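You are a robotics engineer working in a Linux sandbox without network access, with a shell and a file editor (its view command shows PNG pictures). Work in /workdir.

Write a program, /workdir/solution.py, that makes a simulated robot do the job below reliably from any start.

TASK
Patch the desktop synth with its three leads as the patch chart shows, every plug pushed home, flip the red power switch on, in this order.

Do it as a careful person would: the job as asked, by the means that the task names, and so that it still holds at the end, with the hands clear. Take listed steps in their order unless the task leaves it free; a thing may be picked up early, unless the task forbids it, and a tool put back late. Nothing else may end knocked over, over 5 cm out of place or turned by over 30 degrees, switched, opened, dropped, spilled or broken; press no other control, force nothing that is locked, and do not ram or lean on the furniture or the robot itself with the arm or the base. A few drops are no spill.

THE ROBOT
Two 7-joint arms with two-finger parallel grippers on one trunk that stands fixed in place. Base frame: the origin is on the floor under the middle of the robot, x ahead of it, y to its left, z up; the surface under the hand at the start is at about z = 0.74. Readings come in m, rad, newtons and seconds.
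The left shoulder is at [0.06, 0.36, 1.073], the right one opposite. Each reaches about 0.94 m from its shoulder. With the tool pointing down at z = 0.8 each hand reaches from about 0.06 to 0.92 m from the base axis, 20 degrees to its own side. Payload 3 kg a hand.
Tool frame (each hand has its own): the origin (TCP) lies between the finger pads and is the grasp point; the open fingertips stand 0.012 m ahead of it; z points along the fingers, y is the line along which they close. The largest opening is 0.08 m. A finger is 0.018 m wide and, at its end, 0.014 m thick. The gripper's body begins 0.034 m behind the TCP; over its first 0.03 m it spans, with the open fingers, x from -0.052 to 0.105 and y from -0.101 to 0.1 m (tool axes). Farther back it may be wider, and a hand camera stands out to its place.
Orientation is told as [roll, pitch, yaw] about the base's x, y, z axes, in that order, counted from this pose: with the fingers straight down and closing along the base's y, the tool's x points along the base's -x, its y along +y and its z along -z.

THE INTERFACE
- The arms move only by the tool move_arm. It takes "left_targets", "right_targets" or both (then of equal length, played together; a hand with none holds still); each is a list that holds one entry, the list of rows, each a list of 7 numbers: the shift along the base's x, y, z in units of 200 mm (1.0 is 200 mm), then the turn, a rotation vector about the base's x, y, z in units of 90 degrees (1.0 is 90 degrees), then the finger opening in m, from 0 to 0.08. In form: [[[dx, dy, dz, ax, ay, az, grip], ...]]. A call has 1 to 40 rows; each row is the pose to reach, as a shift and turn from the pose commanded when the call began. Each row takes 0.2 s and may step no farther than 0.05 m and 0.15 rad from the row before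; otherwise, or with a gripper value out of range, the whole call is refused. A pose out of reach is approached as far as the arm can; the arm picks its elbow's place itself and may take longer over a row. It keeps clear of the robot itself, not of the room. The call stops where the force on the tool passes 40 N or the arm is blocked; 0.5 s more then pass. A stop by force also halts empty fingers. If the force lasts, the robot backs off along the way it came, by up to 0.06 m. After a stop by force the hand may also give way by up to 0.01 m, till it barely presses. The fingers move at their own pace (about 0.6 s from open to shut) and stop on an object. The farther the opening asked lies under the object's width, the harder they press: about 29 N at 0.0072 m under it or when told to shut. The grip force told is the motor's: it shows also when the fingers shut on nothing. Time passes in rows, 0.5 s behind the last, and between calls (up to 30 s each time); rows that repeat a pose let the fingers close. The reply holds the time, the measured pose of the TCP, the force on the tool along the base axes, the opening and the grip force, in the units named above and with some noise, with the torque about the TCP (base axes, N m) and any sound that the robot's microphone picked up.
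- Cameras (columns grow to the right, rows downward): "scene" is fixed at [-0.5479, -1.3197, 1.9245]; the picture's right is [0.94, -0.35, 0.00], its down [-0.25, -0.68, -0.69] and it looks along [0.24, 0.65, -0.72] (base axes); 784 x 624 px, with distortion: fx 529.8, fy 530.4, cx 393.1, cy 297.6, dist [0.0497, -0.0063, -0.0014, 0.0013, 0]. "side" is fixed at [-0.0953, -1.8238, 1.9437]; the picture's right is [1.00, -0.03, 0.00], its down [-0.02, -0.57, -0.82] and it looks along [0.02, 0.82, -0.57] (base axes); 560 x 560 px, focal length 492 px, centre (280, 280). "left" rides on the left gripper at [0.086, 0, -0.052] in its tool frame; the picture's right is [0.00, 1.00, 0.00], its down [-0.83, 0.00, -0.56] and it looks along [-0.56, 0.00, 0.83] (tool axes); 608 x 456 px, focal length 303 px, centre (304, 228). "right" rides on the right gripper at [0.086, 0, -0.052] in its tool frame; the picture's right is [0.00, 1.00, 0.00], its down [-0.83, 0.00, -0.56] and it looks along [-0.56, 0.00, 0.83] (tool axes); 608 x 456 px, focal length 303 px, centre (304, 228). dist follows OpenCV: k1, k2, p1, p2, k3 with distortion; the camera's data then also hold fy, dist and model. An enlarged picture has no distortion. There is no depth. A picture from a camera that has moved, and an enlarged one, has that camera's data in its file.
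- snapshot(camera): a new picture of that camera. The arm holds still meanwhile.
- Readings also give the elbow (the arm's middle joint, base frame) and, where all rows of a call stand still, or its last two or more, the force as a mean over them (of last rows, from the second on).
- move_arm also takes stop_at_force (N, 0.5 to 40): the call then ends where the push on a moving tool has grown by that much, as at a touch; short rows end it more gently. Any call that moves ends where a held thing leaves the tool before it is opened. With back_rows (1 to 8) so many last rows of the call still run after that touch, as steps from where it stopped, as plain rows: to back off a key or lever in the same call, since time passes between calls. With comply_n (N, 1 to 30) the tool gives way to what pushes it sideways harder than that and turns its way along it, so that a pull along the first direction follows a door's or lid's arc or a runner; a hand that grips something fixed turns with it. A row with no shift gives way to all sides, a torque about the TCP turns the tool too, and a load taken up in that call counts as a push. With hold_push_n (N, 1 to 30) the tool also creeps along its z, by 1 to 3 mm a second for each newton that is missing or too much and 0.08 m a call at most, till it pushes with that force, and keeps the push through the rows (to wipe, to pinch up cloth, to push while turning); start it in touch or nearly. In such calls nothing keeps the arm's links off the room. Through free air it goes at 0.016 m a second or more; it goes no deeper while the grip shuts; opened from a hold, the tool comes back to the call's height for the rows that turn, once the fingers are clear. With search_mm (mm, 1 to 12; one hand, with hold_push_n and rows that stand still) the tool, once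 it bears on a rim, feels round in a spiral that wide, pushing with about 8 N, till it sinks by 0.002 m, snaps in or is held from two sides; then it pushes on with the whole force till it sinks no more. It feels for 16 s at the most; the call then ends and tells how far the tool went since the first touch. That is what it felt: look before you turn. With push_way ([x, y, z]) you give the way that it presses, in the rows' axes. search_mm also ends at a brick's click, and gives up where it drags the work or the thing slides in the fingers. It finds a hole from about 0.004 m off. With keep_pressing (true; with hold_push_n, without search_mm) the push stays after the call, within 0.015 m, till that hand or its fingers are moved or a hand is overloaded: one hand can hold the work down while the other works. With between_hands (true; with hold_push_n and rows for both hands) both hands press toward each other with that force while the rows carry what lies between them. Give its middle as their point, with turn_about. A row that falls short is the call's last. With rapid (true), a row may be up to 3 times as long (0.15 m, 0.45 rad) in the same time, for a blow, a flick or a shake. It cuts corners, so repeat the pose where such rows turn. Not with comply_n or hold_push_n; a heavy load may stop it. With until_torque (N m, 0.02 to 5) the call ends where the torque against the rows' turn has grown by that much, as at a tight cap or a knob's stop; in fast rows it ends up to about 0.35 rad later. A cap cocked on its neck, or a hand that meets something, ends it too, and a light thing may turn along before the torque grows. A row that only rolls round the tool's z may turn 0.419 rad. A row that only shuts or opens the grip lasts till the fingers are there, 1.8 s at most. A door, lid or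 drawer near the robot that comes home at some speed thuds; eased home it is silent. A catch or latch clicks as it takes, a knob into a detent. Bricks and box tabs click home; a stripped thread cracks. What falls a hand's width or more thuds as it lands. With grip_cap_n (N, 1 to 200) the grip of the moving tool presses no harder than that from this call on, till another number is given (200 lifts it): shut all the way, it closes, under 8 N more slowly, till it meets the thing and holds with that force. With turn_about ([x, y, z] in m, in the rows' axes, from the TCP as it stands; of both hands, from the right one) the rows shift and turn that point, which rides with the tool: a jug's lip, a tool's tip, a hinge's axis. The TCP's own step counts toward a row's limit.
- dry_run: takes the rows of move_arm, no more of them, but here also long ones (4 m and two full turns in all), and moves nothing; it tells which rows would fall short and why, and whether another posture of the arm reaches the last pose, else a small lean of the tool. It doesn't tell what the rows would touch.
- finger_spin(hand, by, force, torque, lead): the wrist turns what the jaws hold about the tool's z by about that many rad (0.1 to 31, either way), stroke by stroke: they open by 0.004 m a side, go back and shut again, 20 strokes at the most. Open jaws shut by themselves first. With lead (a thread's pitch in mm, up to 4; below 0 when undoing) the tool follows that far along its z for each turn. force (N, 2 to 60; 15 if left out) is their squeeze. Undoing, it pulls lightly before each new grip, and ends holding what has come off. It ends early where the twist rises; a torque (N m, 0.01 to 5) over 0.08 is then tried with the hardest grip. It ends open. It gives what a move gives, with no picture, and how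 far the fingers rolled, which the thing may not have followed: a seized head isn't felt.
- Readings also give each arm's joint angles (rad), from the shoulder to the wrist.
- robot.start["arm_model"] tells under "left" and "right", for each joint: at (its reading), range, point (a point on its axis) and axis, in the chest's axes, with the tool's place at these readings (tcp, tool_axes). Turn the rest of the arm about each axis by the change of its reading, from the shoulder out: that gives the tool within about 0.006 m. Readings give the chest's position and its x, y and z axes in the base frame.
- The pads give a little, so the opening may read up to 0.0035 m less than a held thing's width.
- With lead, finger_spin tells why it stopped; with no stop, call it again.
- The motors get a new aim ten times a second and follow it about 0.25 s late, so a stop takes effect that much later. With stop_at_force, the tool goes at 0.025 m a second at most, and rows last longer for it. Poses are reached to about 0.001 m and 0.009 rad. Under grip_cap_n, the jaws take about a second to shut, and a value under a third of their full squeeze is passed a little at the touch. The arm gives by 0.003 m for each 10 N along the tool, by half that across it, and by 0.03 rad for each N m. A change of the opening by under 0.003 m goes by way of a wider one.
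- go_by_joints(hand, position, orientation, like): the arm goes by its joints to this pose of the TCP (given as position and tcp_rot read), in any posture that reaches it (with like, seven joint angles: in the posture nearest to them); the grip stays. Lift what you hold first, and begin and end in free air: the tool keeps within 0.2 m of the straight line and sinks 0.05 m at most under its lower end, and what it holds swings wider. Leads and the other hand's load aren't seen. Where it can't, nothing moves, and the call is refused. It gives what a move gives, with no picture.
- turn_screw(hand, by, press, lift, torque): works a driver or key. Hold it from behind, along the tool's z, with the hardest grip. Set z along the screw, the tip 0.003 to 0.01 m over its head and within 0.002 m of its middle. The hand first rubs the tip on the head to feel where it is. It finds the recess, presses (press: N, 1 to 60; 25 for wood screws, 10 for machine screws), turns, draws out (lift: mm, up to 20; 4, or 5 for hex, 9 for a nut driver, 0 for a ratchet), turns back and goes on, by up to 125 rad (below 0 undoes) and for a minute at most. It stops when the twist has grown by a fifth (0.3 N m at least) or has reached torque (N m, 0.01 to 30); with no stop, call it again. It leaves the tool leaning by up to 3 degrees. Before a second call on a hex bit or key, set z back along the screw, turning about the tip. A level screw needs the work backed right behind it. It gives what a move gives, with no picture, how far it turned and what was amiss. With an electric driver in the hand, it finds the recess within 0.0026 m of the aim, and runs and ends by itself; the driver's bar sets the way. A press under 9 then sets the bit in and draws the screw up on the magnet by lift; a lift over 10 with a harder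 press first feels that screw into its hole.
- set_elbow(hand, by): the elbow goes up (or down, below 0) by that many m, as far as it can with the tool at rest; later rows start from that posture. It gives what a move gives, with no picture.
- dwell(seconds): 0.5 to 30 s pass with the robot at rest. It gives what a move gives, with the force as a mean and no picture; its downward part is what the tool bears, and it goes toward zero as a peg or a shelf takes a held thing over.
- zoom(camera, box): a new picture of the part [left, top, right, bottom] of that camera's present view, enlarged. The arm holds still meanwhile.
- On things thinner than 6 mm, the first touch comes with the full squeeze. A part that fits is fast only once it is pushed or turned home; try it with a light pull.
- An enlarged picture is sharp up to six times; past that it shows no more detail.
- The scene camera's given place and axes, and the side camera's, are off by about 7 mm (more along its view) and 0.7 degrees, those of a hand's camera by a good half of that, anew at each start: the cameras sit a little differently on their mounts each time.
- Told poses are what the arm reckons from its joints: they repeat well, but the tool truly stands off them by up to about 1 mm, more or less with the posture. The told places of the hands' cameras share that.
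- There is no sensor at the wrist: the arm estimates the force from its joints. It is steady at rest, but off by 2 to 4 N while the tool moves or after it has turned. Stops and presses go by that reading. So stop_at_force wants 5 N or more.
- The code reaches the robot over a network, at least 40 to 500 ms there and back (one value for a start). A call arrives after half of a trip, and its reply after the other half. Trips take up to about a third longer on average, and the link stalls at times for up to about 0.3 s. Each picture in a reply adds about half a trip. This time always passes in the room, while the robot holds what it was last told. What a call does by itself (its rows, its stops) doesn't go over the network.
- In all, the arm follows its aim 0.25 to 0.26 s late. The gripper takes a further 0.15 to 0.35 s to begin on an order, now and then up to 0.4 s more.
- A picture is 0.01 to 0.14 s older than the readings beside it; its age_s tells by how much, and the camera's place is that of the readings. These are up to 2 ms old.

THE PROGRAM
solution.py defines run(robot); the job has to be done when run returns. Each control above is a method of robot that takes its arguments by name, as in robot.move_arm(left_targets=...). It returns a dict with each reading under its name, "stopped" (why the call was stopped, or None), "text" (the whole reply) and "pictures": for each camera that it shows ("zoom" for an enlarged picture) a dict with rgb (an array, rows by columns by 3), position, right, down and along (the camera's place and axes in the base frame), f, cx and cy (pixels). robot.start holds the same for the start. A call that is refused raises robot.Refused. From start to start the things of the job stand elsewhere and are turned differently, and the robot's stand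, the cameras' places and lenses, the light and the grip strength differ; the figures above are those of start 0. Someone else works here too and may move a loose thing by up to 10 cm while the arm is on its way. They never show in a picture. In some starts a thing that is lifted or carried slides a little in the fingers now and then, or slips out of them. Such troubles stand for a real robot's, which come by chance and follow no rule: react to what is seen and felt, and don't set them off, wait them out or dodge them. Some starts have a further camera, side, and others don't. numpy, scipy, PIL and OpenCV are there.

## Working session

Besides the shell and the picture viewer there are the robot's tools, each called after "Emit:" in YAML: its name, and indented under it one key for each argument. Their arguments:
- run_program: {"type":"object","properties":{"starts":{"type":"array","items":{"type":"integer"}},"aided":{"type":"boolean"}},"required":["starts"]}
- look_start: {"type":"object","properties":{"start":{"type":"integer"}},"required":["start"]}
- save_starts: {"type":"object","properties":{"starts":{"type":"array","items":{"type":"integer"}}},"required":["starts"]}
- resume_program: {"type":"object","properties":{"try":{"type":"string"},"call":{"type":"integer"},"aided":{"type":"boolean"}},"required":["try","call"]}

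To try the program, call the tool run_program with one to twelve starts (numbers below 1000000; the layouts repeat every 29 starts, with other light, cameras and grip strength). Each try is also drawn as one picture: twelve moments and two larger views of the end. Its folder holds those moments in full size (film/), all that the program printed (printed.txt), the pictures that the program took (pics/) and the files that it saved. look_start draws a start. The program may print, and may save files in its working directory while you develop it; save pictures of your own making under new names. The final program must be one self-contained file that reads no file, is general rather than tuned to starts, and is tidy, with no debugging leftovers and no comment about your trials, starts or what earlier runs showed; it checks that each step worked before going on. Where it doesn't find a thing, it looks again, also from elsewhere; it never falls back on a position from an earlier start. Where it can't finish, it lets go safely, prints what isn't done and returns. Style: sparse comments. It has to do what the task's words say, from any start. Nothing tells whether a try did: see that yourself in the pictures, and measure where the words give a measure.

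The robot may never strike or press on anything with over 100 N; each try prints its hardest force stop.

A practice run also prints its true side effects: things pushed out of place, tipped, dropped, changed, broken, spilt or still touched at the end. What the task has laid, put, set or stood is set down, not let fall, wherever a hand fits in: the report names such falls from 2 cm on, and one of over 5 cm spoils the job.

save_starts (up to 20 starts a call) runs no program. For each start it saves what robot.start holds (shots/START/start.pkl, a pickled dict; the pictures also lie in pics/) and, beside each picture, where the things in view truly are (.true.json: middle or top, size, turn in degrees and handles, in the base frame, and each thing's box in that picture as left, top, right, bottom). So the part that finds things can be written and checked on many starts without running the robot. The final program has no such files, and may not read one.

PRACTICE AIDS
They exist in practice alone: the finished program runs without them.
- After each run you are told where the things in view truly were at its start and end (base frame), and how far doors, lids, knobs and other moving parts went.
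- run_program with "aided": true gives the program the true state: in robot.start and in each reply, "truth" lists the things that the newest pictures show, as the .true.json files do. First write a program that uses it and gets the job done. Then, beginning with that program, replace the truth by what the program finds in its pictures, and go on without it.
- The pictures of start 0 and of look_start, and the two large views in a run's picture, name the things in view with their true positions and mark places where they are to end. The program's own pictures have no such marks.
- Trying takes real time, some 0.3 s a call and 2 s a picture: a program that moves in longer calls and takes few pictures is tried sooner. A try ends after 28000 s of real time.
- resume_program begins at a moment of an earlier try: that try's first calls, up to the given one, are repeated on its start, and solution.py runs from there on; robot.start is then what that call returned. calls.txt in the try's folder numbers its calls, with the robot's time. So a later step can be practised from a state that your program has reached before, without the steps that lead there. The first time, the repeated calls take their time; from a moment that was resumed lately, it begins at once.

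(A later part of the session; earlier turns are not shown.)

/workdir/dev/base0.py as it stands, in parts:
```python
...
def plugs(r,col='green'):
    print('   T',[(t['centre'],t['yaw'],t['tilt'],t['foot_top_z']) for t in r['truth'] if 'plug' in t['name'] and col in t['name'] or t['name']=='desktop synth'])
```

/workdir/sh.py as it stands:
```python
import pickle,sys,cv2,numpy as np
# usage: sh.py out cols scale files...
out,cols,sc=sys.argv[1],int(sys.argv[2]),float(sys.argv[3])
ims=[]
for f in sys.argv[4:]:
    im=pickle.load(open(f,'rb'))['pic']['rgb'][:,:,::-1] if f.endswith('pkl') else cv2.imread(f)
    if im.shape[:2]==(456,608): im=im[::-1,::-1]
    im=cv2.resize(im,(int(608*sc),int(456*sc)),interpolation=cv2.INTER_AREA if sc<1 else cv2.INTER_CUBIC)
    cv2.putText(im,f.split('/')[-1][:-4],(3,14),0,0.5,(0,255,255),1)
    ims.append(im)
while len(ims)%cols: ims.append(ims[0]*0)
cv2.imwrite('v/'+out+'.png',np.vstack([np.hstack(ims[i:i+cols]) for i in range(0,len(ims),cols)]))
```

View /workdir/v/a.png

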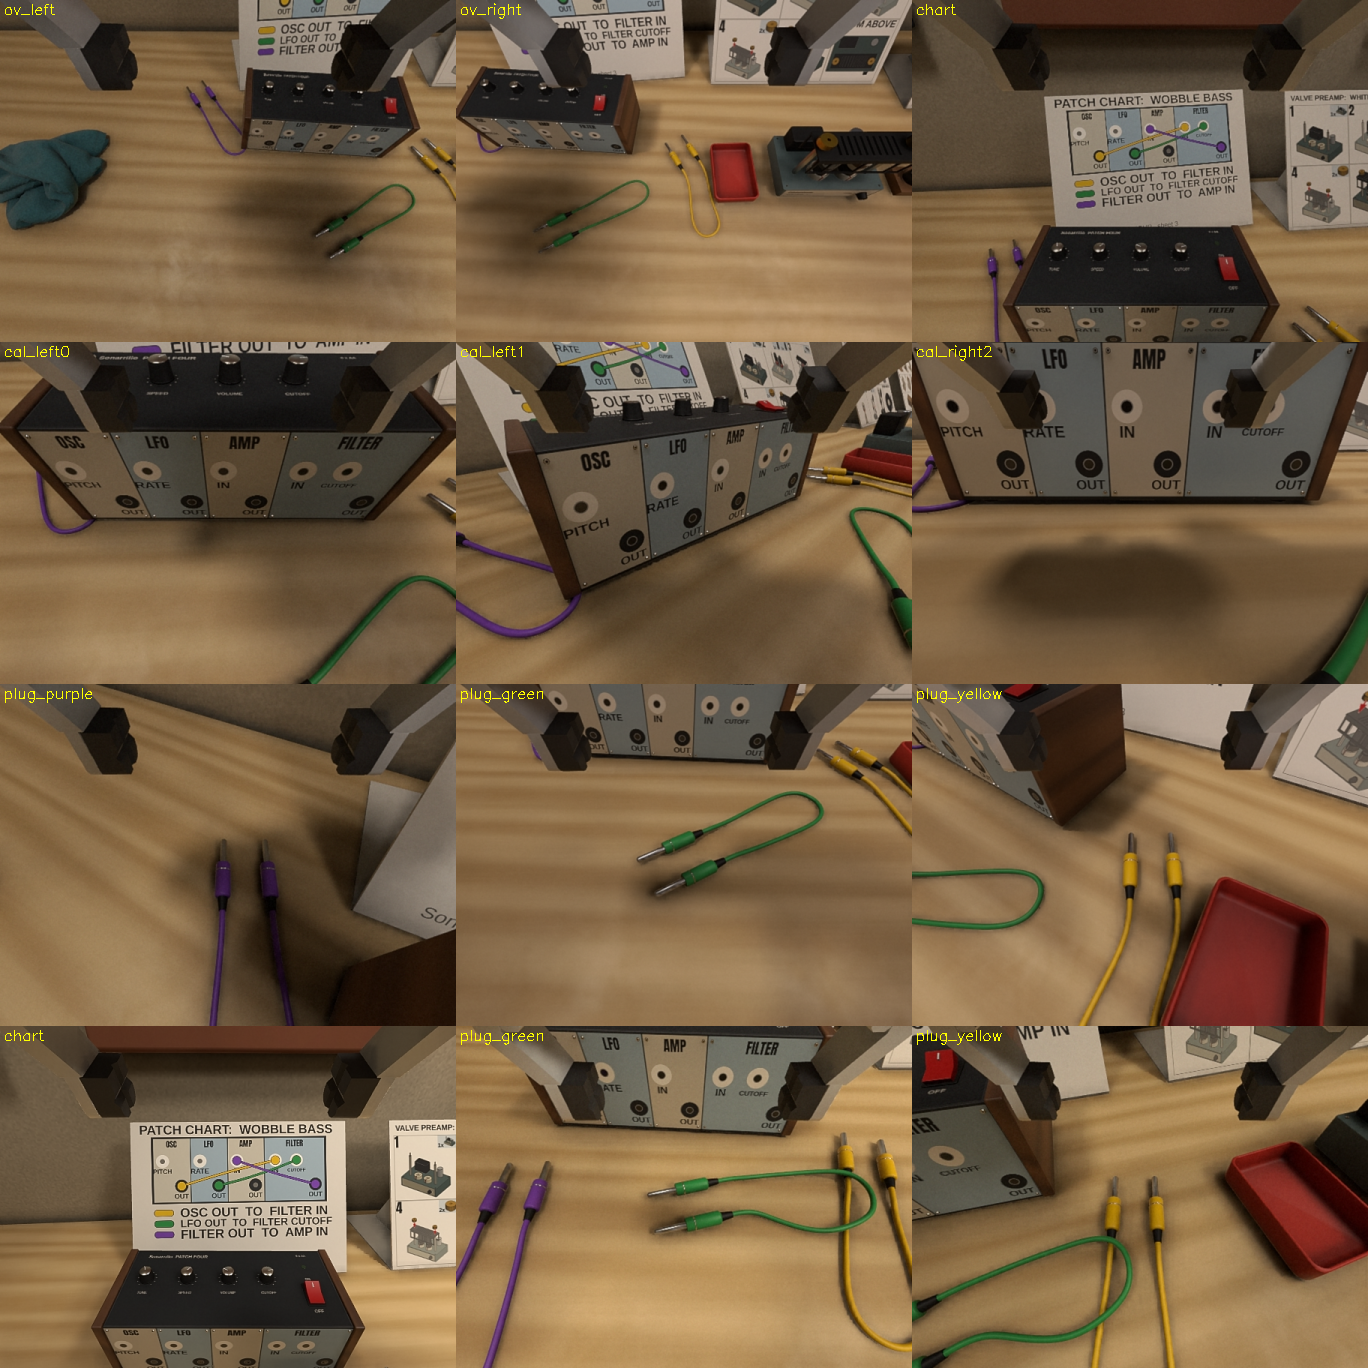

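```bash
cd /workdir; cat > dev/see.py <<'E'
"""Patch the desktop synth as its chart shows, then switch it on."""
import itertools

import cv2
import numpy as np
from scipy.optimize import least_squares
from scipy.spatial.transform import Rotation

UP = np.array([0.0, 0.0, 1.0])
BENCH = 0.74
SIDE = {"left": 1, "right": -1}
COLOURS = ("yellow", "green", "purple")

# Synth frame: origin on the bench under the middle of the jack panel, x into the panel, y left.
INPUTS = {"OSC PITCH": 0.125, "LFO RATE": 0.065, "AMP IN": 0.005, "FILTER IN": -0.058, "FILTER CUTOFF": -0.093}
OUTPUTS = {"OSC OUT": 0.095, "LFO OUT": 0.035, "AMP OUT": -0.025, "FILTER OUT": -0.124}
JACKS = {**{name: np.array([0, y, 0.074]) for name, y in INPUTS.items()},
         **{name: np.array([0, y, 0.034]) for name, y in OUTPUTS.items()}}
SYNTH_DEPTH, SYNTH_HALF_WIDTH, SYNTH_HEIGHT = 0.12, 0.152, 0.112
SWITCH = np.array([0.041, -0.107, 0.118])

PIN, BARREL, BOOT = 0.030, 0.034, 0.012
BARREL_RADIUS = 0.0065


def unit(v):
    return v / np.linalg.norm(v)


def turn(vector):
    return Rotation.from_rotvec(vector).as_matrix()


def heading(v):
    return np.arctan2(v[1], v[0])


def direction(yaw, pitch=0.0):
    return np.array([np.cos(yaw) * np.cos(pitch), np.sin(yaw) * np.cos(pitch), np.sin(pitch)])


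def plane_grid(origin, across, down, columns, rows):
    return origin + columns[None, :, None] * across + rows[:, None, None] * down


class Pose:
    def __init__(self, position, axes):
        self.p = np.array(position, float)
        self.R = np.array(axes, float)

    def to_base(self, points):
        return self.p + np.asarray(points) @ self.R.T

    def to_local(self, points):
        return (np.asarray(points) - self.p) @ self.R

    def shifted(self, by):
        return Pose(self.p + by, self.R)


class Plug:
    """The middle of a plug's barrel and the way its pin points."""

    def __init__(self, centre, axis):
        self.centre = np.array(centre, float)
        self.axis = unit(np.array(axis, float))

    def at(self, along):
        return self.centre + np.multiply.outer(along, self.axis)

    @property
    def tip(self):
        return self.at(BARREL / 2 + PIN)

    def ring(self, along, radius):
        across = unit(np.cross(UP, self.axis))
        angles = np.linspace(0, 2 * np.pi, 48, endpoint=False)[:, None]
        return self.at(along) + radius * (np.cos(angles) * across + np.sin(angles) * np.cross(self.axis, across))


class View:
    """A hand camera's picture; `mount` is the shift and turn by which the camera sits off its told place."""

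    def __init__(self, picture, hand, mount):
        self.rgb = np.asarray(picture["rgb"], np.float32)
        self.hand = hand
        self.f = picture["f"]
        self.centre = np.array([picture["cx"], picture["cy"]]) - 0.5
        u, _, v = np.linalg.svd(np.column_stack([picture[k] for k in ("right", "down", "along")]))
        self.told = Pose(picture["position"], u @ v)
        self.remount(mount)
        self.masks = {}

    def remount(self, mount):
        self.pose = Pose(self.told.to_base(mount[:3]), self.told.R @ turn(mount[3:]))

    def project(self, points):
        local = self.pose.to_local(points)
        return self.centre + self.f * local[..., :2] / np.maximum(local[..., 2:], 1e-4)

    def on_level(self, pixels, z):
        flat = (np.asarray(pixels, float) - self.centre) / self.f
        rays = np.concatenate([flat, np.ones_like(flat[..., :1])], -1) @ self.pose.R.T
        return self.pose.p + rays * (z - self.pose.p[2]) / np.minimum(rays[..., 2:], -1e-4)

    def sample(self, image, points, outside=0.0):
        return read_pixels(image, self.project(points), outside)

    def mask(self, kind):
        """How well each pixel matches a colour, from 0 to 1; "grey" is the log brightness."""
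        if kind not in self.masks:
            rgb = cv2.GaussianBlur(self.rgb, (0, 0), 0.6)
            r, g, b = cv2.split(rgb)
            if kind == "grey":
                self.masks[kind] = np.log(rgb.mean(2) + 8)
            else:
                excess, low, high = {
                    "yellow": (np.minimum(r, 1.3 * g) - 1.9 * b - np.maximum(g - r, 0), 0.2, 0.6),
                    "green": (g - np.maximum(r, b), 0.05, 0.3),
                    "purple": (np.minimum(b, 1.25 * r) - g, 0.12, 0.36),
                    "red": (r - 1.6 * np.maximum(g, b) - np.abs(g - b), 0.0, 0.25),
                }[kind]
                self.masks[kind] = np.clip((excess / (rgb.max(2) + 10) - low) / (high - low), 0, 1)
        return self.masks[kind]


def read_pixels(image, pixels, outside=0.0):
    flat = np.clip(pixels, -1e4, 1e4).astype(np.float32).reshape(-1, 2)
    padded = np.resize(flat, (-(-len(flat) // 256), 256, 2))
    values = cv2.remap(image, padded, None, cv2.INTER_LINEAR, borderValue=(outside,) * 3)
    return values.reshape(-1, *image.shape[2:])[:len(flat)].reshape(*pixels.shape[:-1], *image.shape[2:])


def synth_pose(values):
    return Pose(values[:3], turn(UP * values[3]))


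def find_synth(views):
    """Rough pose of the synth, from a red switch on a dark top of the right size."""
    xs, ys = np.linspace(0.008, 0.112, 8), np.linspace(-0.13, 0.13, 16)
    top = np.array([[x, y, SYNTH_HEIGHT] for x in xs for y in ys])
    beyond = np.array([[x, y, z] for y in ys for x, z in ((0, 0.095), (0, 0.085), (0.132, SYNTH_HEIGHT))])
    best, best_score = None, 1.35
    for view in views:
        grey = view.mask("grey")
        dark = np.clip((np.percentile(grey, 60) - 0.45 - grey) / 0.3, 0, 1).astype(np.float32)
        count, _, stats, centres = cv2.connectedComponentsWithStats((view.mask("red") > 0.5).astype(np.uint8))
        for i in range(1, count):
            spot = view.on_level(centres[i], BENCH + SWITCH[2])
            area = stats[i, cv2.CC_STAT_AREA] * (view.pose.to_local(spot)[2] / view.f) ** 2
            if not 1.5e-4 < area < 14e-4:
                continue
            for yaw in np.radians(np.arange(-70, 71)):
                axes = turn(UP * yaw)
                pose = Pose(spot - axes @ SWITCH, axes)
                score = (view.sample(dark, pose.to_base(top), 0.5).mean()
                         + 1 - view.sample(dark, pose.to_base(beyond), 0.5).mean())
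                if score > best_score:
                    best, best_score = pose, score
    return best


def find_jacks(view, synth, reach):
    """Pixels of the jacks that show clearly within `reach` of where they are expected."""
    step = 0.0005
    found = {}
    for name, place in JACKS.items():
        radius, half = (0.004, 16) if name in INPUTS else (0.0105, 25)
        span = np.arange(-half, half + 1) * step
        distance = np.hypot(*np.meshgrid(span, span))
        template = np.clip((distance - radius) / (2 * step) + 0.5, 0, 1)
        if name in OUTPUTS:
            template += 0.45 * np.exp(-((distance - 0.0043) / 0.0008) ** 2) + 0.15 * (distance < 0.004)
        size = half + int(reach / step)
        span = np.arange(-size, size + 1) * step
        centre, across = synth.to_base(place), -synth.R[:, 1]
        patch = view.sample(view.mask("grey"), plane_grid(centre, across, -UP, span, span))
        match = cv2.matchTemplate(patch, template.astype(np.float32), cv2.TM_CCOEFF_NORMED)
        row, column = np.unravel_index(match.argmax(), match.shape)
        if match.max() < 0.88 or min(row, column) == 0 or max(row, column) == len(match) - 1:
            continue
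        offsets = []
        for index, (a, b, c) in ((column, match[row, column - 1:column + 2]), (row, match[row - 1:row + 2, column])):
            offsets.append((index + (a - c) / (2 * min(a - 2 * b + c, -1e-6)) - (len(match) - 1) / 2) * step)
        found[name] = view.project(centre + offsets[0] * across - offsets[1] * UP)
    return found


def jack_errors(view, jacks, synth):
    return view.project(synth.to_base([JACKS[name] for name in jacks])) - list(jacks.values())


def track_synth(view, synth, reach=0.008):
    """The synth's pose refined by the jacks in one view, or None if they aren't there."""
    jacks = find_jacks(view, synth, reach)
    start = np.r_[synth.p, heading(synth.R[:, 0])]
    spread = np.array([reach / 2, reach / 2, reach / 4, 2 * reach])
    while len(jacks) >= 2:
        def misfit(change):
            return np.r_[jack_errors(view, jacks, synth_pose(start + change * spread)).ravel() / 0.4, change]

        fitted = synth_pose(start + least_squares(misfit, np.zeros(4), loss="soft_l1", f_scale=2).x * spread)
        errors = np.linalg.norm(jack_errors(view, jacks, fitted), axis=1)
        if errors.max() < 1.0 + 100 * reach:
            return fitted, len(jacks)
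        del jacks[list(jacks)[errors.argmax()]]
    return None, 0


def calibrate(views, synth):
    """Fit the synth's pose and one camera's mounting error to several views of the jacks."""
    seen = []
    for view in views:
        near, count = track_synth(view, synth, 0.018)
        if count < 4:
            return None
        seen.append(find_jacks(view, near, 0.003))
    start = np.r_[synth.p[:2], BENCH, heading(synth.R[:, 0]), np.zeros(6)]
    spread = np.array([0.03, 0.03, 0.001, 0.1] + [0.003] * 3 + [0.006] * 3)

    def pixel_errors(change):
        values = start + change * spread
        for view in views:
            view.remount(values[4:])
        return np.concatenate([jack_errors(v, jacks, synth_pose(values)).ravel() for v, jacks in zip(views, seen)])

    change = least_squares(lambda c: np.r_[pixel_errors(c) / 0.7, c], np.zeros(10), loss="soft_l1", f_scale=2).x
    error = np.sqrt(np.mean(pixel_errors(change) ** 2))
    values = start + change * spread
    return synth_pose(values), values[4:], error
E
cat > dev/t1.py <<'E'
import sys,glob,pickle; sys.path.insert(0,'dev')
from see import *
np.set_printoptions(precision=2,suppress=True,linewidth=200)
def L(R,n,h,m=np.zeros(6)):
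    d=pickle.load(open(f'{R}/{n}.pkl','rb')); v=View(d['pic'],h,m); v.truth=d['reply'].get('truth'); v.last=d['last']; return v
if __name__=='__main__':
  for s in range(15):
    d=pickle.load(open(f'shots/{s}/start.pkl','rb')); import json
    sw=[t for f in glob.glob(f'shots/{s}/pics/*.true.json') for t in json.load(open(f))['things'] if 'switch' in t['name']][0]
    p=find_synth([View(d['pictures'][h],h,np.zeros(6)) for h in SIDE])
    print(s,None if p is None else ((p.to_base(SWITCH)-sw['pivot'])[:2]*1000,round(np.degrees(heading(p.R[:,0])-np.arctan2(-sw['axis'][0],sw['axis'][1])))),end=' ')
  print()
  allres={}
  for R in sorted(glob.glob('runs/005*')):
    p=find_synth([L(R,'ov_'+h,h) for h in SIDE])
    for h in SIDE:
        vs=[L(R,f'cal_{h}{i}',h) for i in range(3)]
        T=[t for t in vs[2].truth if t['name']=='desktop synth'][0]
        sy,m,e=calibrate(vs,p)
        print(R,h,(sy.to_base([.06,0,.057])-T['centre'])*1000,round(np.degrees(heading(sy.R[:,0])),2),T['yaw']+90,m[:3]*1000,np.degrees(m[3:]),round(e,2),[len(find_jacks(v,sy,.003)) for v in vs])
        for v in vs[2:]:
            j=find_jacks(v,sy,.003)
            for n,er in zip(j,jack_errors(v,j,sy)): allres.setdefault(n,[]).append(er)
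  for n in JACKS:
    if n in allres: print(n,np.mean(allres[n],0),np.std(allres[n],0))
E
time python3 dev/t1.py
```

```text
0 (array([-0.84, -4.5 ]), 0) 1 (array([-0.05, -4.62]), 0) 2 (array([ 2.28, -0.28]), -1) 3 (array([1.36, 1.38]), 0) 4 (array([-2.53, -9.21]), 1) 5 (array([-1.69, -0.68]), 1) 6 (array([-5.34,  5.83]), 0) 7 (array([-0.97, -5.85]), 0) 8 (array([-3.74, -8.66]), 0) 9 (array([-0.44, -6.85]), 0) 10 (array([-2.77, -2.39]), -1) 11 (array([-3.9 , -2.94]), 1) 12 (array([-15.13,   1.78]), -1) 13 (array([4.83, 3.43]), 0) 14 (array([ 3.91, -4.33]), 0) 
runs/005_start13 left [ 0.71 -1.16 -0.26] -0.82 -1.0 [-1.06 -0.37  4.9 ] [-0.03 -0.42 -0.46] 0.1 [9, 9, 6]
runs/005_start13 right [-0.15  0.82  0.01] -0.99 -1.0 [-2.23 -0.08 -0.58] [ 0.62 -0.03  0.24] 0.17 [9, 9, 6]
runs/005_start14 left [ 1.18 -0.53 -0.13] -3.92 -4.0 [ 0.64 -0.5   7.44] [-0.02 -0.01 -0.14] 0.09 [9, 9, 6]
runs/005_start14 right [1.36 0.31 0.04] -3.9 -4.0 [ 3.16 -2.18 -0.6 ] [ 0.18  0.23 -0.22] 0.12 [9, 9, 6]
runs/005_start2 left [-0.44 -0.54 -0.42] -0.21 0.0 [-1.25 -2.94 -8.44] [ 0.02  0.16 -0.07] 0.12 [9, 9, 6]
runs/005_start2 right [-0.67  0.8  -0.04] -0.25 0.0 [ 0.11 -1.67  1.62] [ 0.25  0.17 -0.11] 0.1 [9, 9, 6]
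runs/005_start3 left [-1.09 -0.51 -0.01] -3.74 -4.0 [1.6  0.31 9.63] [ 0.01  0.05 -0.23] 0.19 [9, 9, 6]
runs/005_start3 right [0.4  0.41 0.18] -3.79 -4.0 [-3.13 -5.86 -0.77] [-0.1   0.18  0.1 ] 0.21 [9, 9, 6]
runs/005_start9 left [-1.45 -1.17 -2.65] -9.65 -9.0 [ 1.19 -0.78 -2.87] [ 0.35 -0.29  0.13] 0.6 [9, 9, 6]Traceback (most recent call last):
  File "/workdir/dev/t1.py", line 19, in <module>
    sy,m,e=calibrate(vs,p)
    ^^^^^^
TypeError: cannot unpack non-iterable NoneType object

real	0m2.792s
user	0m2.588s
sys	0m0.222s
```

```bash
cd /workdir; cat > dev/t2.py <<'E'
from t1 import *
R='runs/005_start9'
p=find_synth([L(R,'ov_'+h,h) for h in SIDE]); print(p.to_base([.06,0,.057])*1000,np.degrees(heading(p.R[:,0])))
for h in SIDE:
    vs=[L(R,f'cal_{h}{i}',h) for i in range(3)]
    print([t for t in vs[2].truth if t['name']=='desktop synth'])
    for v in vs:
        j=find_jacks(v,p,0.018); print(len(j),jack_errors(v,j,p).T, track_synth(v,p,.018)[1])
E
python3 dev/t2.py; R=runs/005_start9; python3 sh.py a 2 1 $R/{cal_right1,cal_right2}.pkl
```

```text
[757.13 -10.92 797.  ] -9.999999999999998
[{'name': 'desktop synth', 'centre': [0.76, -0.019, 0.797], 'size': [0.304, 0.124, 0.114], 'yaw': -99.0, 'tilt': 0, 'foot_top_z': [0.74, 0.854]}]
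9 [[19.07 17.15 14.52 11.17  8.97 14.91 13.25 11.15  6.72]
 [-1.53 -2.46 -3.19 -3.98 -4.41 -2.55 -3.29 -3.99 -5.31]] 9
9 [[21.7  12.72  6.91  2.71  0.93 14.4   8.59  4.56 -0.02]
 [-6.42 -4.45 -3.18 -2.24 -1.84 -7.5  -5.64 -4.48 -3.07]] 9
6 [[26.7  19.72 22.28 19.46 15.71  7.39]
 [ 4.64  4.77  1.92  1.61  1.32  0.79]] 6
[{'name': 'desktop synth', 'centre': [0.76, -0.019, 0.797], 'size': [0.304, 0.124, 0.114], 'yaw': -99.0, 'tilt': 0, 'foot_top_z': [0.74, 0.854]}]
9 [[25.51 22.37 18.92 15.1  12.82 20.21 17.7  15.13 10.47]
 [ 1.45  0.06 -1.17 -2.54 -3.26 -0.96 -2.05 -3.19 -5.09]] 9
3 [[20.01 21.   17.48]
 [ 1.96  1.54  0.74]] 3
6 [[33.13 23.14 27.74 23.53 18.69  9.17]
 [ 6.69  5.46  2.22  1.41  0.56 -0.79]] 6
```

View /workdir/v/a.png

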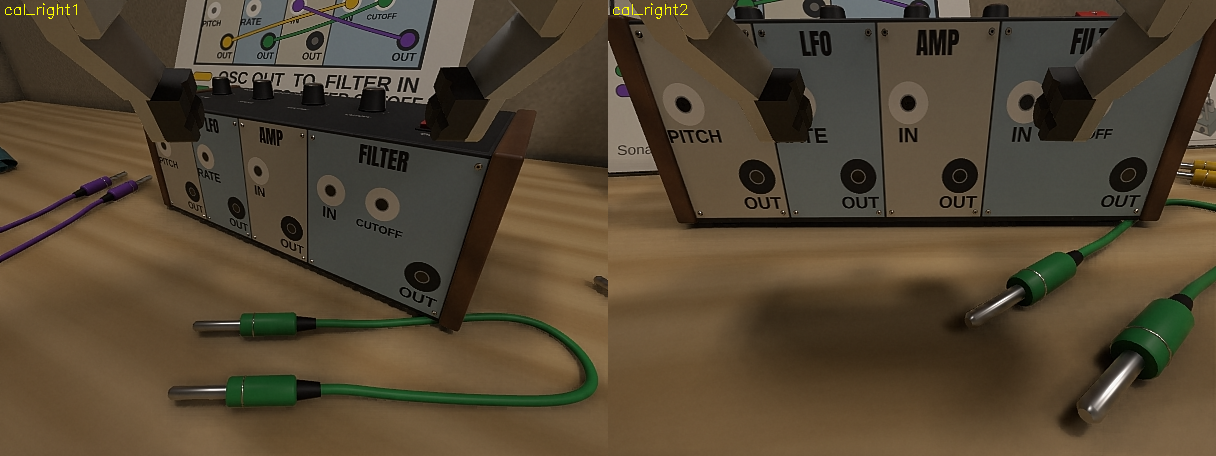

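```bash
cd /workdir; python3 - <<'E'
s=open('dev/see.py').read()
a=s.index('def synth_pose'); b=s.index('def find_synth')
s=s[:a]+s[b:]
s=s.replace('''        return Pose(self.p + by, self.R)
''','''        return Pose(self.p + by, self.R)

    def nudged(self, change):
        """Shifted and turned (a rotation vector) in its own axes."""
        return Pose(self.to_base(change[:3]), self.R @ turn(change[3:]))
''').replace("Pose(self.told.to_base(mount[:3]), self.told.R @ turn(mount[3:]))","self.told.nudged(mount)")
s=s[:s.index('def track_synth')]+'''def upright(synth, z):
    return Pose([*synth.p[:2], z], turn(UP * heading(synth.R[:, 0])))


def track_synth(view, synth, reach):
    """The synth's pose refined by the jacks in one view, and how many jacks agree with it."""
    jacks = find_jacks(view, synth, reach)
    start = upright(synth, synth.p[2])
    spread = np.array([reach / 2, reach / 2, reach / 4, 0.004, 0.004, 2 * reach])
    while len(jacks) >= 2:
        def misfit(change):
            return np.r_[jack_errors(view, jacks, start.nudged(change * spread)).ravel() / 0.3, change]

        fitted = start.nudged(least_squares(misfit, np.zeros(6), loss="soft_l1", f_scale=2).x * spread)
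        errors = np.linalg.norm(jack_errors(view, jacks, fitted), axis=1)
        if errors.max() < 0.6 + 100 * reach:
            return fitted, len(jacks)
        del jacks[list(jacks)[errors.argmax()]]
    return synth, 0


def calibrate(views, synth):
    """The synth's pose and one camera's mounting error from several views of the jacks, or None."""
    seen = []
    for view in views:
        synth, count = track_synth(view, synth, 0.02)
        seen.append(find_jacks(view, synth, 0.003))
        if min(count, len(seen[-1])) < 4:
            return None
    start = upright(synth, BENCH)
    spread = np.array([0.03, 0.03, 0.002, 0.003, 0.003, 0.1, 0.003, 0.003, 0.005, 0.005, 0.005, 0.005])

    def pixel_errors(change):
        values = change * spread
        for view in views:
            view.remount(values[6:])
        fitted = start.nudged(values[:6])
        return np.concatenate([jack_errors(view, jacks, fitted).ravel() for view, jacks in zip(views, seen)])

    change = least_squares(lambda c: np.r_[pixel_errors(c) / 0.4, c], np.zeros(12), loss="soft_l1", f_scale=2).x
    if np.std(pixel_errors(change)) > 1.0:
        return None
    return start.nudged((change * spread)[:6]), (change * spread)[6:]


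def read_chart(view, synth):
    """Each lead's two jacks, from the panel drawn on the chart behind the synth, or None."""
    def disc(radius):
        return cv2.getStructuringElement(cv2.MORPH_ELLIPSE, (2 * radius + 1,) * 2)

    scale = view.f / view.pose.to_local(synth.to_base([0.3, 0, 0.2]))[2]
    dots = {}
    for colour in COLOURS:
        thick = cv2.morphologyEx((view.mask(colour) > 0.4).astype(np.uint8), cv2.MORPH_OPEN,
                                 disc(max(2, round(0.0045 * scale))))
        _, _, stats, centres = cv2.connectedComponentsWithStats(thick)
        dots[colour] = [c for c, (_, _, w, h, _) in zip(centres[1:], stats[1:]) if max(w, h) < 0.03 * scale][:5]
    names = list(JACKS)
    layout = np.array([JACKS[name][1:] for name in names])
    rim = 0.0092 * np.array([direction(a)[:2] for a in np.linspace(0, 2 * np.pi, 16, endpoint=False)])
    best, best_error = None, 0.003 * scale
    for pairs in itertools.product(*(itertools.combinations(dots[colour], 2) for colour in COLOURS)):
        ends = np.reshape(pairs, (6, 2))
        if np.ptp(ends[:, 1]) > 0.14 * scale or np.ptp(ends[:, 0]) > 0.5 * scale:
            continue
        # The hand cameras see the chart upside down: its inputs lie lowest in the picture, its left at the right.
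        by_height = np.argsort(-ends[:, 1])
        order = [i for row in (by_height[:3], by_height[3:]) for i in sorted(row, key=lambda i: -ends[i, 0])]
        for inputs, outputs in itertools.product(itertools.combinations(range(5), 3),
                                                 itertools.combinations(range(5, 9), 3)):
            chosen = list(inputs + outputs)
            warp = cv2.findHomography(layout[chosen], ends[order])[0]
            if warp is None:
                continue
            drawn = cv2.perspectiveTransform(layout[None], warp)[0]
            error = np.abs(drawn[chosen] - ends[order]).max()
            rims = cv2.perspectiveTransform(layout[:, None] + rim, warp)
            shades = np.median(read_pixels(view.mask("grey"), rims), 1)
            if error < best_error and shades[:5].min() > shades[5:].max():
                jack_of = {end: names[jack] for end, jack in zip(order, chosen)}
                best = {colour: (jack_of[2 * i], jack_of[2 * i + 1]) for i, colour in enumerate(COLOURS)}
                best_error = error
    return best


class Outline:
    """The convex outline of some points in a view."""

    def __init__(self, view, *points):
        pixels = view.project(np.concatenate(points))
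        self.corners = pixels[cv2.convexHull(pixels.astype(np.float32), returnPoints=False)[:, 0]]
        self.sides = np.roll(self.corners, -1, 0) - self.corners
        self.lengths = np.linalg.norm(self.sides, axis=1) + 1e-9
        self.normals = self.sides[:, ::-1] * [1, -1] / self.lengths[:, None]

    def distance(self, pixels):
        return (pixels @ self.normals.T - (self.corners * self.normals).sum(1)).max(-1)

    def walk(self, count):
        ends = np.cumsum(self.lengths)
        places = (np.arange(count) + 0.5) * ends[-1] / count
        i = np.searchsorted(ends, places)
        return self.corners[i] + self.sides[i] * (1 - (ends[i] - places) / self.lengths[i])[:, None], self.normals[i]


def barrel_outline(view, plug):
    return Outline(view, *(plug.ring(end * (BARREL / 2 - back), BARREL_RADIUS - 0.001 + back)
                           for end in (-1, 1) for back in (0, 0.001)))


def boot_outline(view, plug):
    return Outline(view, plug.ring(-BARREL / 2, 0.0044), plug.ring(-BARREL / 2 - BOOT, 0.0031))


def colour_edges(view, colour, points, normals, reach):
    """Where the colour ends along each normal, within `reach` pixels."""
    steps = np.arange(-reach - 3, reach + 3.25, 0.5)
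    lines = points[:, None] + steps[:, None] * normals[:, None]
    masks, colours = read_pixels(view.mask(colour), lines), read_pixels(view.rgb, lines)
    edges = []
    for point, normal, mask, rgb in zip(points, normals, masks, colours):
        ends = [i for i in np.flatnonzero((mask[:-1] >= 0.5) & (mask[1:] < 0.5)) if 5 <= i < len(steps) - 6]
        ends = [i for i in ends if mask[i - 5:i].max() - mask[i + 1:i + 7].min() > 0.45]
        if ends:
            i = min(ends, key=lambda i: abs(steps[i]))
            change = (np.diff(rgb[i - 4:i + 6], axis=0) ** 2).sum(1) + 1e-6
            edges.append(point + normal * (np.average(steps[i - 4:i + 5], weights=change) + 0.25))
    return np.reshape(edges, (-1, 2))


def fit_plug(views, colour, guess, spread, reach):
    """Refine a plug by its barrel's outline; also gives the share of that outline which the views confirm.

    `spread` is the doubt about the guess: along it, across it, in height, in yaw and in pitch.
    """
    across = unit(np.cross(UP, guess.axis))

    def varied(change):
        along, aside, rise, yaw, pitch = change * spread
        return Plug(guess.at(along) + aside * across + rise * UP,
                    direction(heading(guess.axis) + yaw, np.arcsin(guess.axis[2]) + pitch))

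    def misfit(change):
        plug = varied(change)
        return np.concatenate([outline(view, plug).distance(edges) / noise for view, outline, edges, noise in seen])

    change = np.zeros(5)
    for share in (1.0, 0.6, 0.3, 0.15):
        plug, seen, expected = varied(change), [], 0
        for view in views:
            scale = view.f / max(view.pose.to_local(plug.centre)[2], 0.03)
            barrel, boot = barrel_outline(view, plug), boot_outline(view, plug)
            from_behind = (plug.centre - view.pose.p) @ plug.axis > 0
            cover = boot if from_behind else Outline(view, *(plug.ring(BARREL / 2 + d, 0.0032) for d in (0, PIN)))
            points, normals = barrel.walk(60)
            parts = [(barrel_outline, points, normals, cover.distance(points) > 0.0008 * scale)]
            if from_behind:
                points, normals = boot.walk(30)
                parts.append((boot_outline, points, -normals, barrel.distance(points) < -0.0015 * scale))
            for outline, points, normals, clear in parts:
                if clear.any():
                    edges = colour_edges(view, colour, points[clear], normals[clear], max(2, share * reach * scale))
                    seen.append((view, outline, edges, 0.5 + 0.00015 * scale))
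                    expected += clear.sum()
        if not seen:
            return guess, 0.0
        change = least_squares(lambda c: np.r_[misfit(c), c], change, loss="cauchy", f_scale=1 + 4 * share).x
    return varied(change), np.sum(np.abs(misfit(change)) < 2) / expected


def find_plugs(view, colour, bench, ignore=()):
    """The plugs of a colour that lie on the bench in this view, the clearest first."""
    level = bench + BARREL_RADIUS
    mask = view.mask(colour).copy()
    for plug in ignore:
        if view.pose.to_local(plug.centre)[2] > 0.04:
            hull = Outline(view, plug.ring(-0.02, 0.009), plug.ring(0.02, 0.009))
            cv2.fillConvexPoly(mask, hull.corners.round().astype(np.int32), 0)
    step, corner = 0.001, np.array([0.2, -0.7, level])
    grid = plane_grid(corner, np.eye(3)[1], np.eye(3)[0], np.arange(1400) * step, np.arange(850) * step)
    plan = view.sample(mask, grid)
    thick = (cv2.GaussianBlur(plan, (0, 0), 5) > 0.56).astype(np.uint8)
    count, labels, stats, _ = cv2.connectedComponentsWithStats(thick)

    def patch(alongs, asides):
        return np.array([[a, b, 0] for a in alongs for b in asides]) * 0.001

    inside = patch(range(-15, 16, 3), (-4, 0, 4))
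    flanks = patch(range(-15, 16, 3), (-9, 9))
    ends = patch((-23, -20, 20, 23), (-5, -2, 2, 5))
    turns = Rotation.from_rotvec(np.radians(np.arange(0, 180, 6))[:, None] * UP).as_matrix()
    found = []
    for i in range(1, count):
        if not 20 < stats[i, cv2.CC_STAT_AREA] < 2500:
            continue
        spots = grid[::2, ::2][labels[::2, ::2] == i]
        if not len(spots):
            continue
        scores = sum(weight * view.sample(mask, spots[:, None, None] + part @ turns.transpose(0, 2, 1)).mean(-1)
                     for weight, part in ((1, inside), (-0.6, flanks), (-0.5, ends)))
        while scores.max() > 0.4:
            spot, angle = np.unravel_index(scores.argmax(), scores.shape)
            centre = spots[spot]
            scores[np.linalg.norm(spots - centre, axis=1) < 0.012] = 0
            tails = [(tail_score(view, colour, Plug(centre, way * turns[angle][:, 0])), way) for way in (1, -1)]
            tail, way = max(tails)
            if tail < 0.9:
                continue
            plug, quality = fit_plug([view], colour, Plug(centre, way * turns[angle][:, 0]),
                                     np.array([0.003, 0.003, 0.0002, 0.15, 0.01]), 0.003)
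            if quality > 0.4 and all(np.linalg.norm(plug.centre - other.centre) > 0.011 for _, other in found):
                found.append((quality + tail, plug))
    return [plug for _, plug in sorted(found, key=lambda item: -item[0])]


def tail_score(view, colour, plug):
    """Up to 1 for a black boot behind the barrel plus up to 1 for a cable behind that."""
    across = unit(np.cross(UP, plug.axis))
    boot = plug.at(-np.array([0.022, 0.024, 0.026]))
    bright = np.log(view.rgb.max(2) + 8)
    beside = max(np.median(view.sample(bright, boot + way * 0.011 * across)) for way in (1, -1))
    dark = np.clip((beside - view.sample(bright, boot, 9.0).mean() - 0.2) / 0.6, 0, 1)
    fan = plug.at(-np.array([0.033, 0.036, 0.039, 0.042]))[:, None] + np.linspace(-0.005, 0.005, 11)[:, None] * across
    return dark + min(1.0, 2 * view.sample(view.mask(colour), fan).max(1).mean())
'''
open('dev/see.py','w').write(s)
E
cat > dev/t2.py <<'E'
from t1 import *
import time
def tp(v,col):
    out=[]
    for t in v.truth:
        if t['name']==col+' synth plug':
            d=direction(np.radians(t['yaw']+90),np.radians(t['tilt']-90)); out.append(Plug(np.array(t['centre'])-0.009*d,d))
    return out
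def cmp(ps,ts):
    o=[]
    for p in ps:
        t=min(ts,key=lambda t:np.linalg.norm(t.centre-p.centre)) if ts else None
        if t is None or np.linalg.norm(t.centre-p.centre)>0.015: o.append('FALSE%s'%np.round(p.centre[:2],2)); continue
        d=(p.centre-t.centre)*1000; o.append('(%.1f %.1f %.0f)'%(d@t.axis,d@np.cross(UP,t.axis),(np.degrees(heading(p.axis)-heading(t.axis))+180)%360-180))
    return f'{len(ps)}/{len(ts)} '+''.join(o)
if __name__=='__main__':
  for R in sorted(glob.glob('runs/005*')):
    p=find_synth([L(R,'ov_'+h,h) for h in SIDE]); M={}
    for h in SIDE:
        vs=[L(R,f'cal_{h}{i}',h) for i in range(3)]
        T=[t for t in vs[2].truth if t['name']=='desktop synth'][0]
        sy,M[h]=calibrate(vs,p); m=M[h]
        print(R,h,(sy.to_base([.06,0,.057])-T['centre'])*1000,np.degrees(Rotation.from_matrix(sy.R).as_euler('xyz')),m[:3]*1000,np.degrees(m[3:]))
    t0=time.time(); print(read_chart(L(R,'chart','left',M['left']),sy),time.time()-t0)
    for n,h in [('ov_left','left'),('ov_right','right'),('plug_purple','left'),('plug_green','right'),('plug_yellow','right')]:
        v=L(R,n,h,M[h]); t0=time.time()
        print('  ',n,[c[0]+cmp(find_plugs(v,c,.74),tp(v,c)) for c in COLOURS if n[0]=='o' or c in n],round(time.time()-t0,1))
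  R='runs/003_start0'
  sy,m=calibrate([L(R,f'c{i}','right') for i in range(6)],Pose([.681,.045,.74],np.eye(3))); print(sy.p*1000,m*1000)
  for R,n in ((R,'g6'),(R,'g1'),('runs/004_start0','a3')):
    v=L(R,n,'right',m); t=tp(v,'green')[0]
    for dz in (-.002,.002):
        p,q=fit_plug([v],'green',Plug(t.centre+[.002,0,dz],t.axis*[1,1,0]),np.array([.003,.0015,.003,.03,.1]),.004)
        print(n,(p.centre-t.centre)*1000,(p.tip-t.tip)*1000,np.degrees(np.arcsin([p.axis[2],t.axis[2]])),q,track_synth(v,sy,.008)[1])
E
python3 dev/t2.py
```

```text
runs/005_start13 left [ 0.8  -1.12 -0.4 ] [ 0.15 -0.05 -0.86] [-0.85 -0.47  5.08] [-0.04 -0.42 -0.33]
runs/005_start13 right [-0.03  0.5   0.27] [-0.12 -0.02 -0.93] [-2.77  0.49 -0.66] [ 0.71 -0.01  0.12]
{'yellow': ('OSC OUT', 'FILTER IN'), 'green': ('LFO OUT', 'FILTER CUTOFF'), 'purple': ('FILTER OUT', 'AMP IN')} 0.07607626914978027
   ov_left ['y2/2 (-0.0 1.4 1)(0.4 1.3 -2)', 'g2/2 (-0.1 -0.2 0)(0.0 -0.0 0)', 'p2/2 (1.6 -0.2 1)(0.7 -0.4 -0)'] 1.2
   ov_right ['y2/2 (0.3 0.6 -1)(0.6 0.4 -0)', 'g2/2 (-0.7 0.5 -0)(-0.6 0.9 1)', 'p0/2 '] 1.1
   plug_purple ['p2/2 (1.4 -0.7 0)(0.5 -0.9 -1)'] 0.6
   plug_green ['g2/2 (0.4 -0.3 -0)(0.6 -0.1 0)'] 0.3
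   plug_yellow ['y2/2 (1.3 1.1 -0)(0.7 1.5 -0)'] 0.4
runs/005_start14 left [ 1.18 -0.59 -0.29] [ 0.04 -0.06 -3.94] [ 0.63 -0.77  7.63] [-0.06 -0.   -0.1 ]
runs/005_start14 right [ 1.27  0.49 -0.04] [ 0.07 -0.07 -3.91] [ 3.33 -2.41 -0.57] [ 0.17  0.25 -0.17]
{'yellow': ('OSC OUT', 'FILTER IN'), 'green': ('LFO OUT', 'FILTER CUTOFF'), 'purple': ('FILTER OUT', 'AMP IN')} 0.05945992469787598
   ov_left ['y2/2 (2.1 -0.1 0)(0.6 0.1 1)', 'g2/2 (-0.8 -1.5 1)(-1.4 -0.8 1)', 'p2/2 (1.0 -1.0 -0)(0.9 -0.8 1)'] 1.3
   ov_right ['y2/2 (0.2 0.5 1)(0.1 0.9 -1)', 'g2/2 (0.6 -0.3 -0)(0.9 -1.2 -1)', 'p2/2 (0.6 1.4 0)(0.5 1.2 -0)'] 1.0
   plug_purple ['p2/2 (0.8 -0.4 -1)(0.9 -0.5 -0)'] 0.3
   plug_green ['g2/2 (0.5 -1.6 -0)(-0.1 -0.9 -0)'] 0.4
   plug_yellow ['y2/2 (1.2 0.5 1)(1.0 0.4 0)'] 0.4
runs/005_start2 left [-0.49 -0.66 -0.66] [ 0.04 -0.02 -0.2 ] [-1.55 -3.26 -8.32] [-0.01  0.2  -0.06]
runs/005_start2 right [-0.69  0.83 -0.17] [-0.01 -0.   -0.21] [-0.04 -1.76  1.69] [ 0.25  0.21 -0.14]
{'yellow': ('OSC OUT', 'FILTER IN'), 'green': ('LFO OUT', 'FILTER CUTOFF'), 'purple': ('FILTER OUT', 'AMP IN')} 0.06553530693054199
   ov_left ['y0/2 ', 'g2/2 (0.0 0.4 -0)(0.2 0.6 -0)', 'p2/2 (-0.2 -0.8 1)(-0.2 -0.5 0)'] 0.8
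   ov_right ['y2/2 (-0.8 0.3 1)(-0.9 0.1 2)', 'g2/2 (0.6 0.8 -0)(0.4 0.7 -0)', 'p2/2 (-1.2 0.5 -0)(-1.1 0.4 0)'] 0.9
   plug_purple ['p2/2 (0.6 -0.6 0)(0.8 -0.6 0)'] 0.3
   plug_green ['g2/2 (1.2 0.4 -0)(0.9 0.1 -1)'] 0.4
   plug_yellow ['y2/2 (0.0 0.1 0)(0.1 0.4 -0)'] 0.3
runs/005_start3 left [-0.98 -0.41 -0.05] [ 0.12  0.01 -3.78] [1.83 0.36 9.75] [ 0.01  0.05 -0.12]
runs/005_start3 right [0.27 0.47 0.14] [ 0.14 -0.09 -3.81] [-3.18 -6.26 -0.76] [-0.16  0.25  0.21]
{'yellow': ('OSC OUT', 'FILTER IN'), 'green': ('LFO OUT', 'FILTER CUTOFF'), 'purple': ('FILTER OUT', 'AMP IN')} 0.052275896072387695
   ov_left ['y2/2 (-0.1 1.0 0)(-0.1 1.1 0)', 'g2/2 (-0.5 1.4 1)(-1.1 1.1 2)', 'p2/2 (-2.8 1.9 -1)(-2.8 1.6 -0)'] 1.1
   ov_right ['y2/2 (1.2 0.2 -0)(1.0 -0.4 -0)', 'g2/2 (1.0 0.1 0)(0.3 -0.3 1)', 'p0/2 '] 0.8
   plug_purple ['p2/2 (-1.6 -0.7 0)(-1.3 -0.5 0)'] 0.3
   plug_green ['g2/2 (-0.2 -0.1 0)(-0.9 -0.6 0)'] 0.3
   plug_yellow ['y2/2 (1.0 -0.2 0)(0.9 -0.7 0)'] 0.4
runs/005_start9 left [-1.55 -1.38 -3.94] [ 0.25  0.17 -9.82] [ 1.45 -1.65 -2.32] [ 0.33 -0.32  0.43]
runs/005_start9 right [-0.45  1.86  0.08] [-0.12 -0.03 -9.21] [ 4.87  1.94 -5.59] [0.37 0.12 0.07]
{'yellow': ('OSC OUT', 'FILTER IN'), 'green': ('LFO OUT', 'FILTER CUTOFF'), 'purple': ('FILTER OUT', 'AMP IN')} 0.04916644096374512
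   ov_left ['y0/2 ', 'g2/2 (5.9 4.5 -0)(5.7 4.4 -0)', 'p2/2 (-4.5 0.4 -0)(-4.5 1.0 -1)'] 1.1
   ov_right ['y3/2 (1.4 0.4 2)(1.7 0.5 1)FALSE[ 0.66 -0.62]', 'g2/2 (1.2 -0.0 1)(1.4 -0.4 0)', 'p2/2 (0.2 0.5 1)(0.6 0.8 0)'] 1.2
   plug_purple ['p4/2 (-2.5 -0.7 -0)(-2.8 0.2 -1)FALSE[1.04 0.24]FALSE[1.04 0.26]'] 0.7
   plug_green ['g2/2 (1.1 -1.1 0)(0.9 -0.6 0)'] 0.3
   plug_yellow ['y2/2 (1.3 1.4 0)(0.8 1.0 1)'] 0.3
[680.48  44.75 740.1 ] [-0.55 -1.42 -2.58  0.18  6.11  5.65]
g6 [-5.78 -1.32 -0.24] [-5.94 -1.95 -5.67] [-4.62  2.  ] 0.8111111111111111 2
g6 [-5.32 -1.    1.17] [-5.29 -0.68 -0.01] [0.56 2.  ] 0.881578947368421 2
g1 [-0.3  -3.77 -0.64] [ 0.08 -3.99 -3.78] [-3.83  0.  ] 0.7444444444444445 2
g1 [-0.31 -3.79 -0.64] [ 0.05 -4.   -3.77] [-3.82  0.  ] 0.7444444444444445 2
a3 [-5.38 -0.59  0.96] [-5.4  -0.81 -0.28] [-1.52  0.  ] 0.8045977011494253 2
a3 [-5.42 -0.59  0.97] [-5.44 -0.83 -0.25] [-1.49  0.  ] 0.8045977011494253 2
```

```bash
cd /workdir; cat > dev/t3.py <<'E'
from t2 import *
def overlay(v,plugs,col,half=0.012,size=400,gain=2):
    c=v.project(plugs[0].centre); r=half*v.f/v.pose.to_local(plugs[0].centre)[2]; k=size/2/r
    M=np.array([[k,0,size/2-k*c[0]],[0,k,size/2-k*c[1]]])
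    ims=[cv2.warpAffine(np.clip(x,0,255).astype(np.uint8),M,(size,size),flags=cv2.INTER_CUBIC) for x in (v.rgb[:,:,::-1]*gain,np.dstack([v.mask(col)*255]*3))]
    for im in ims:
      for p,cc in zip(plugs,[(0,0,255),(255,255,0),(0,255,255)]):
        for o in (barrel_outline(v,p),boot_outline(v,p)):
            for q in o.walk(50)[0]: cv2.circle(im,tuple((q*k+M[:,2]).round().astype(int).tolist()),1,cc,-1)
    return [np.ascontiguousarray(im[::-1,::-1]) for im in ims]
if __name__=='__main__':
  R='runs/003_start0'; out=[]
  sy,m=calibrate([L(R,f'c{i}','right') for i in range(6)],Pose([.681,.045,.74],np.eye(3)))
  for R,n in ((R,'g6'),(R,'g1'),('runs/004_start0','a3')):
    v=L(R,n,'right',m); t=tp(v,'green')[0]
    p,q=fit_plug([v],'green',t,np.array([.003,.0015,.003,.03,.1]),.004)
    out.append(np.vstack(overlay(v,[t,p],'green')))
  cv2.imwrite('v/a.png',np.hstack(out))
  R='runs/005_start9'; p=find_synth([L(R,'ov_'+h,h) for h in SIDE])
  for h in SIDE:
    vs=[L(R,f'cal_{h}{i}',h) for i in range(3)]; sy,m=calibrate(vs,p)
    for v in vs:
        j=find_jacks(v,sy,.003); e=jack_errors(v,j,sy); print(e.mean(0),e.std(0),(v.told.to_local(v.last[h+'_position']))*1000,[(t['centre'],t['yaw'],t['tilt']) for t in v.truth if t['name']=='desktop synth'],[t['centre'] for t in v.truth if 'switch' in t['name']])
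E
python3 dev/t3.py
```

```text
[-0.84 -0.15] [0.58 0.3 ] [-1.   42.68 91.01] [([0.76, -0.019, 0.797], -99.0, 0)] [[0.724, -0.122, 0.857]]
[ 0.23 -0.19] [0.17 0.26] [-0.91 43.32 91.6 ] [([0.76, -0.019, 0.797], -99.0, 0)] [[0.724, -0.122, 0.857]]
[0.47 0.49] [0.23 0.1 ] [-0.56 42.75 91.54] [([0.76, -0.019, 0.797], -99.0, 0)] [[0.724, -0.122, 0.857]]
[-0.06  0.05] [0.1  0.05] [-0.53 43.02 91.42] [([0.76, -0.019, 0.797], -99.0, 0)] [[0.724, -0.122, 0.857]]
[ 0.04 -0.07] [0.12 0.12] [-0.47 42.57 91.7 ] [([0.76, -0.019, 0.797], -99.0, 0)] [[0.724, -0.122, 0.857]]
[0.04 0.01] [0.09 0.05] [-0.49 42.7  91.97] [([0.76, -0.019, 0.797], -99.0, 0)] [[0.724, -0.122, 0.857]]
```

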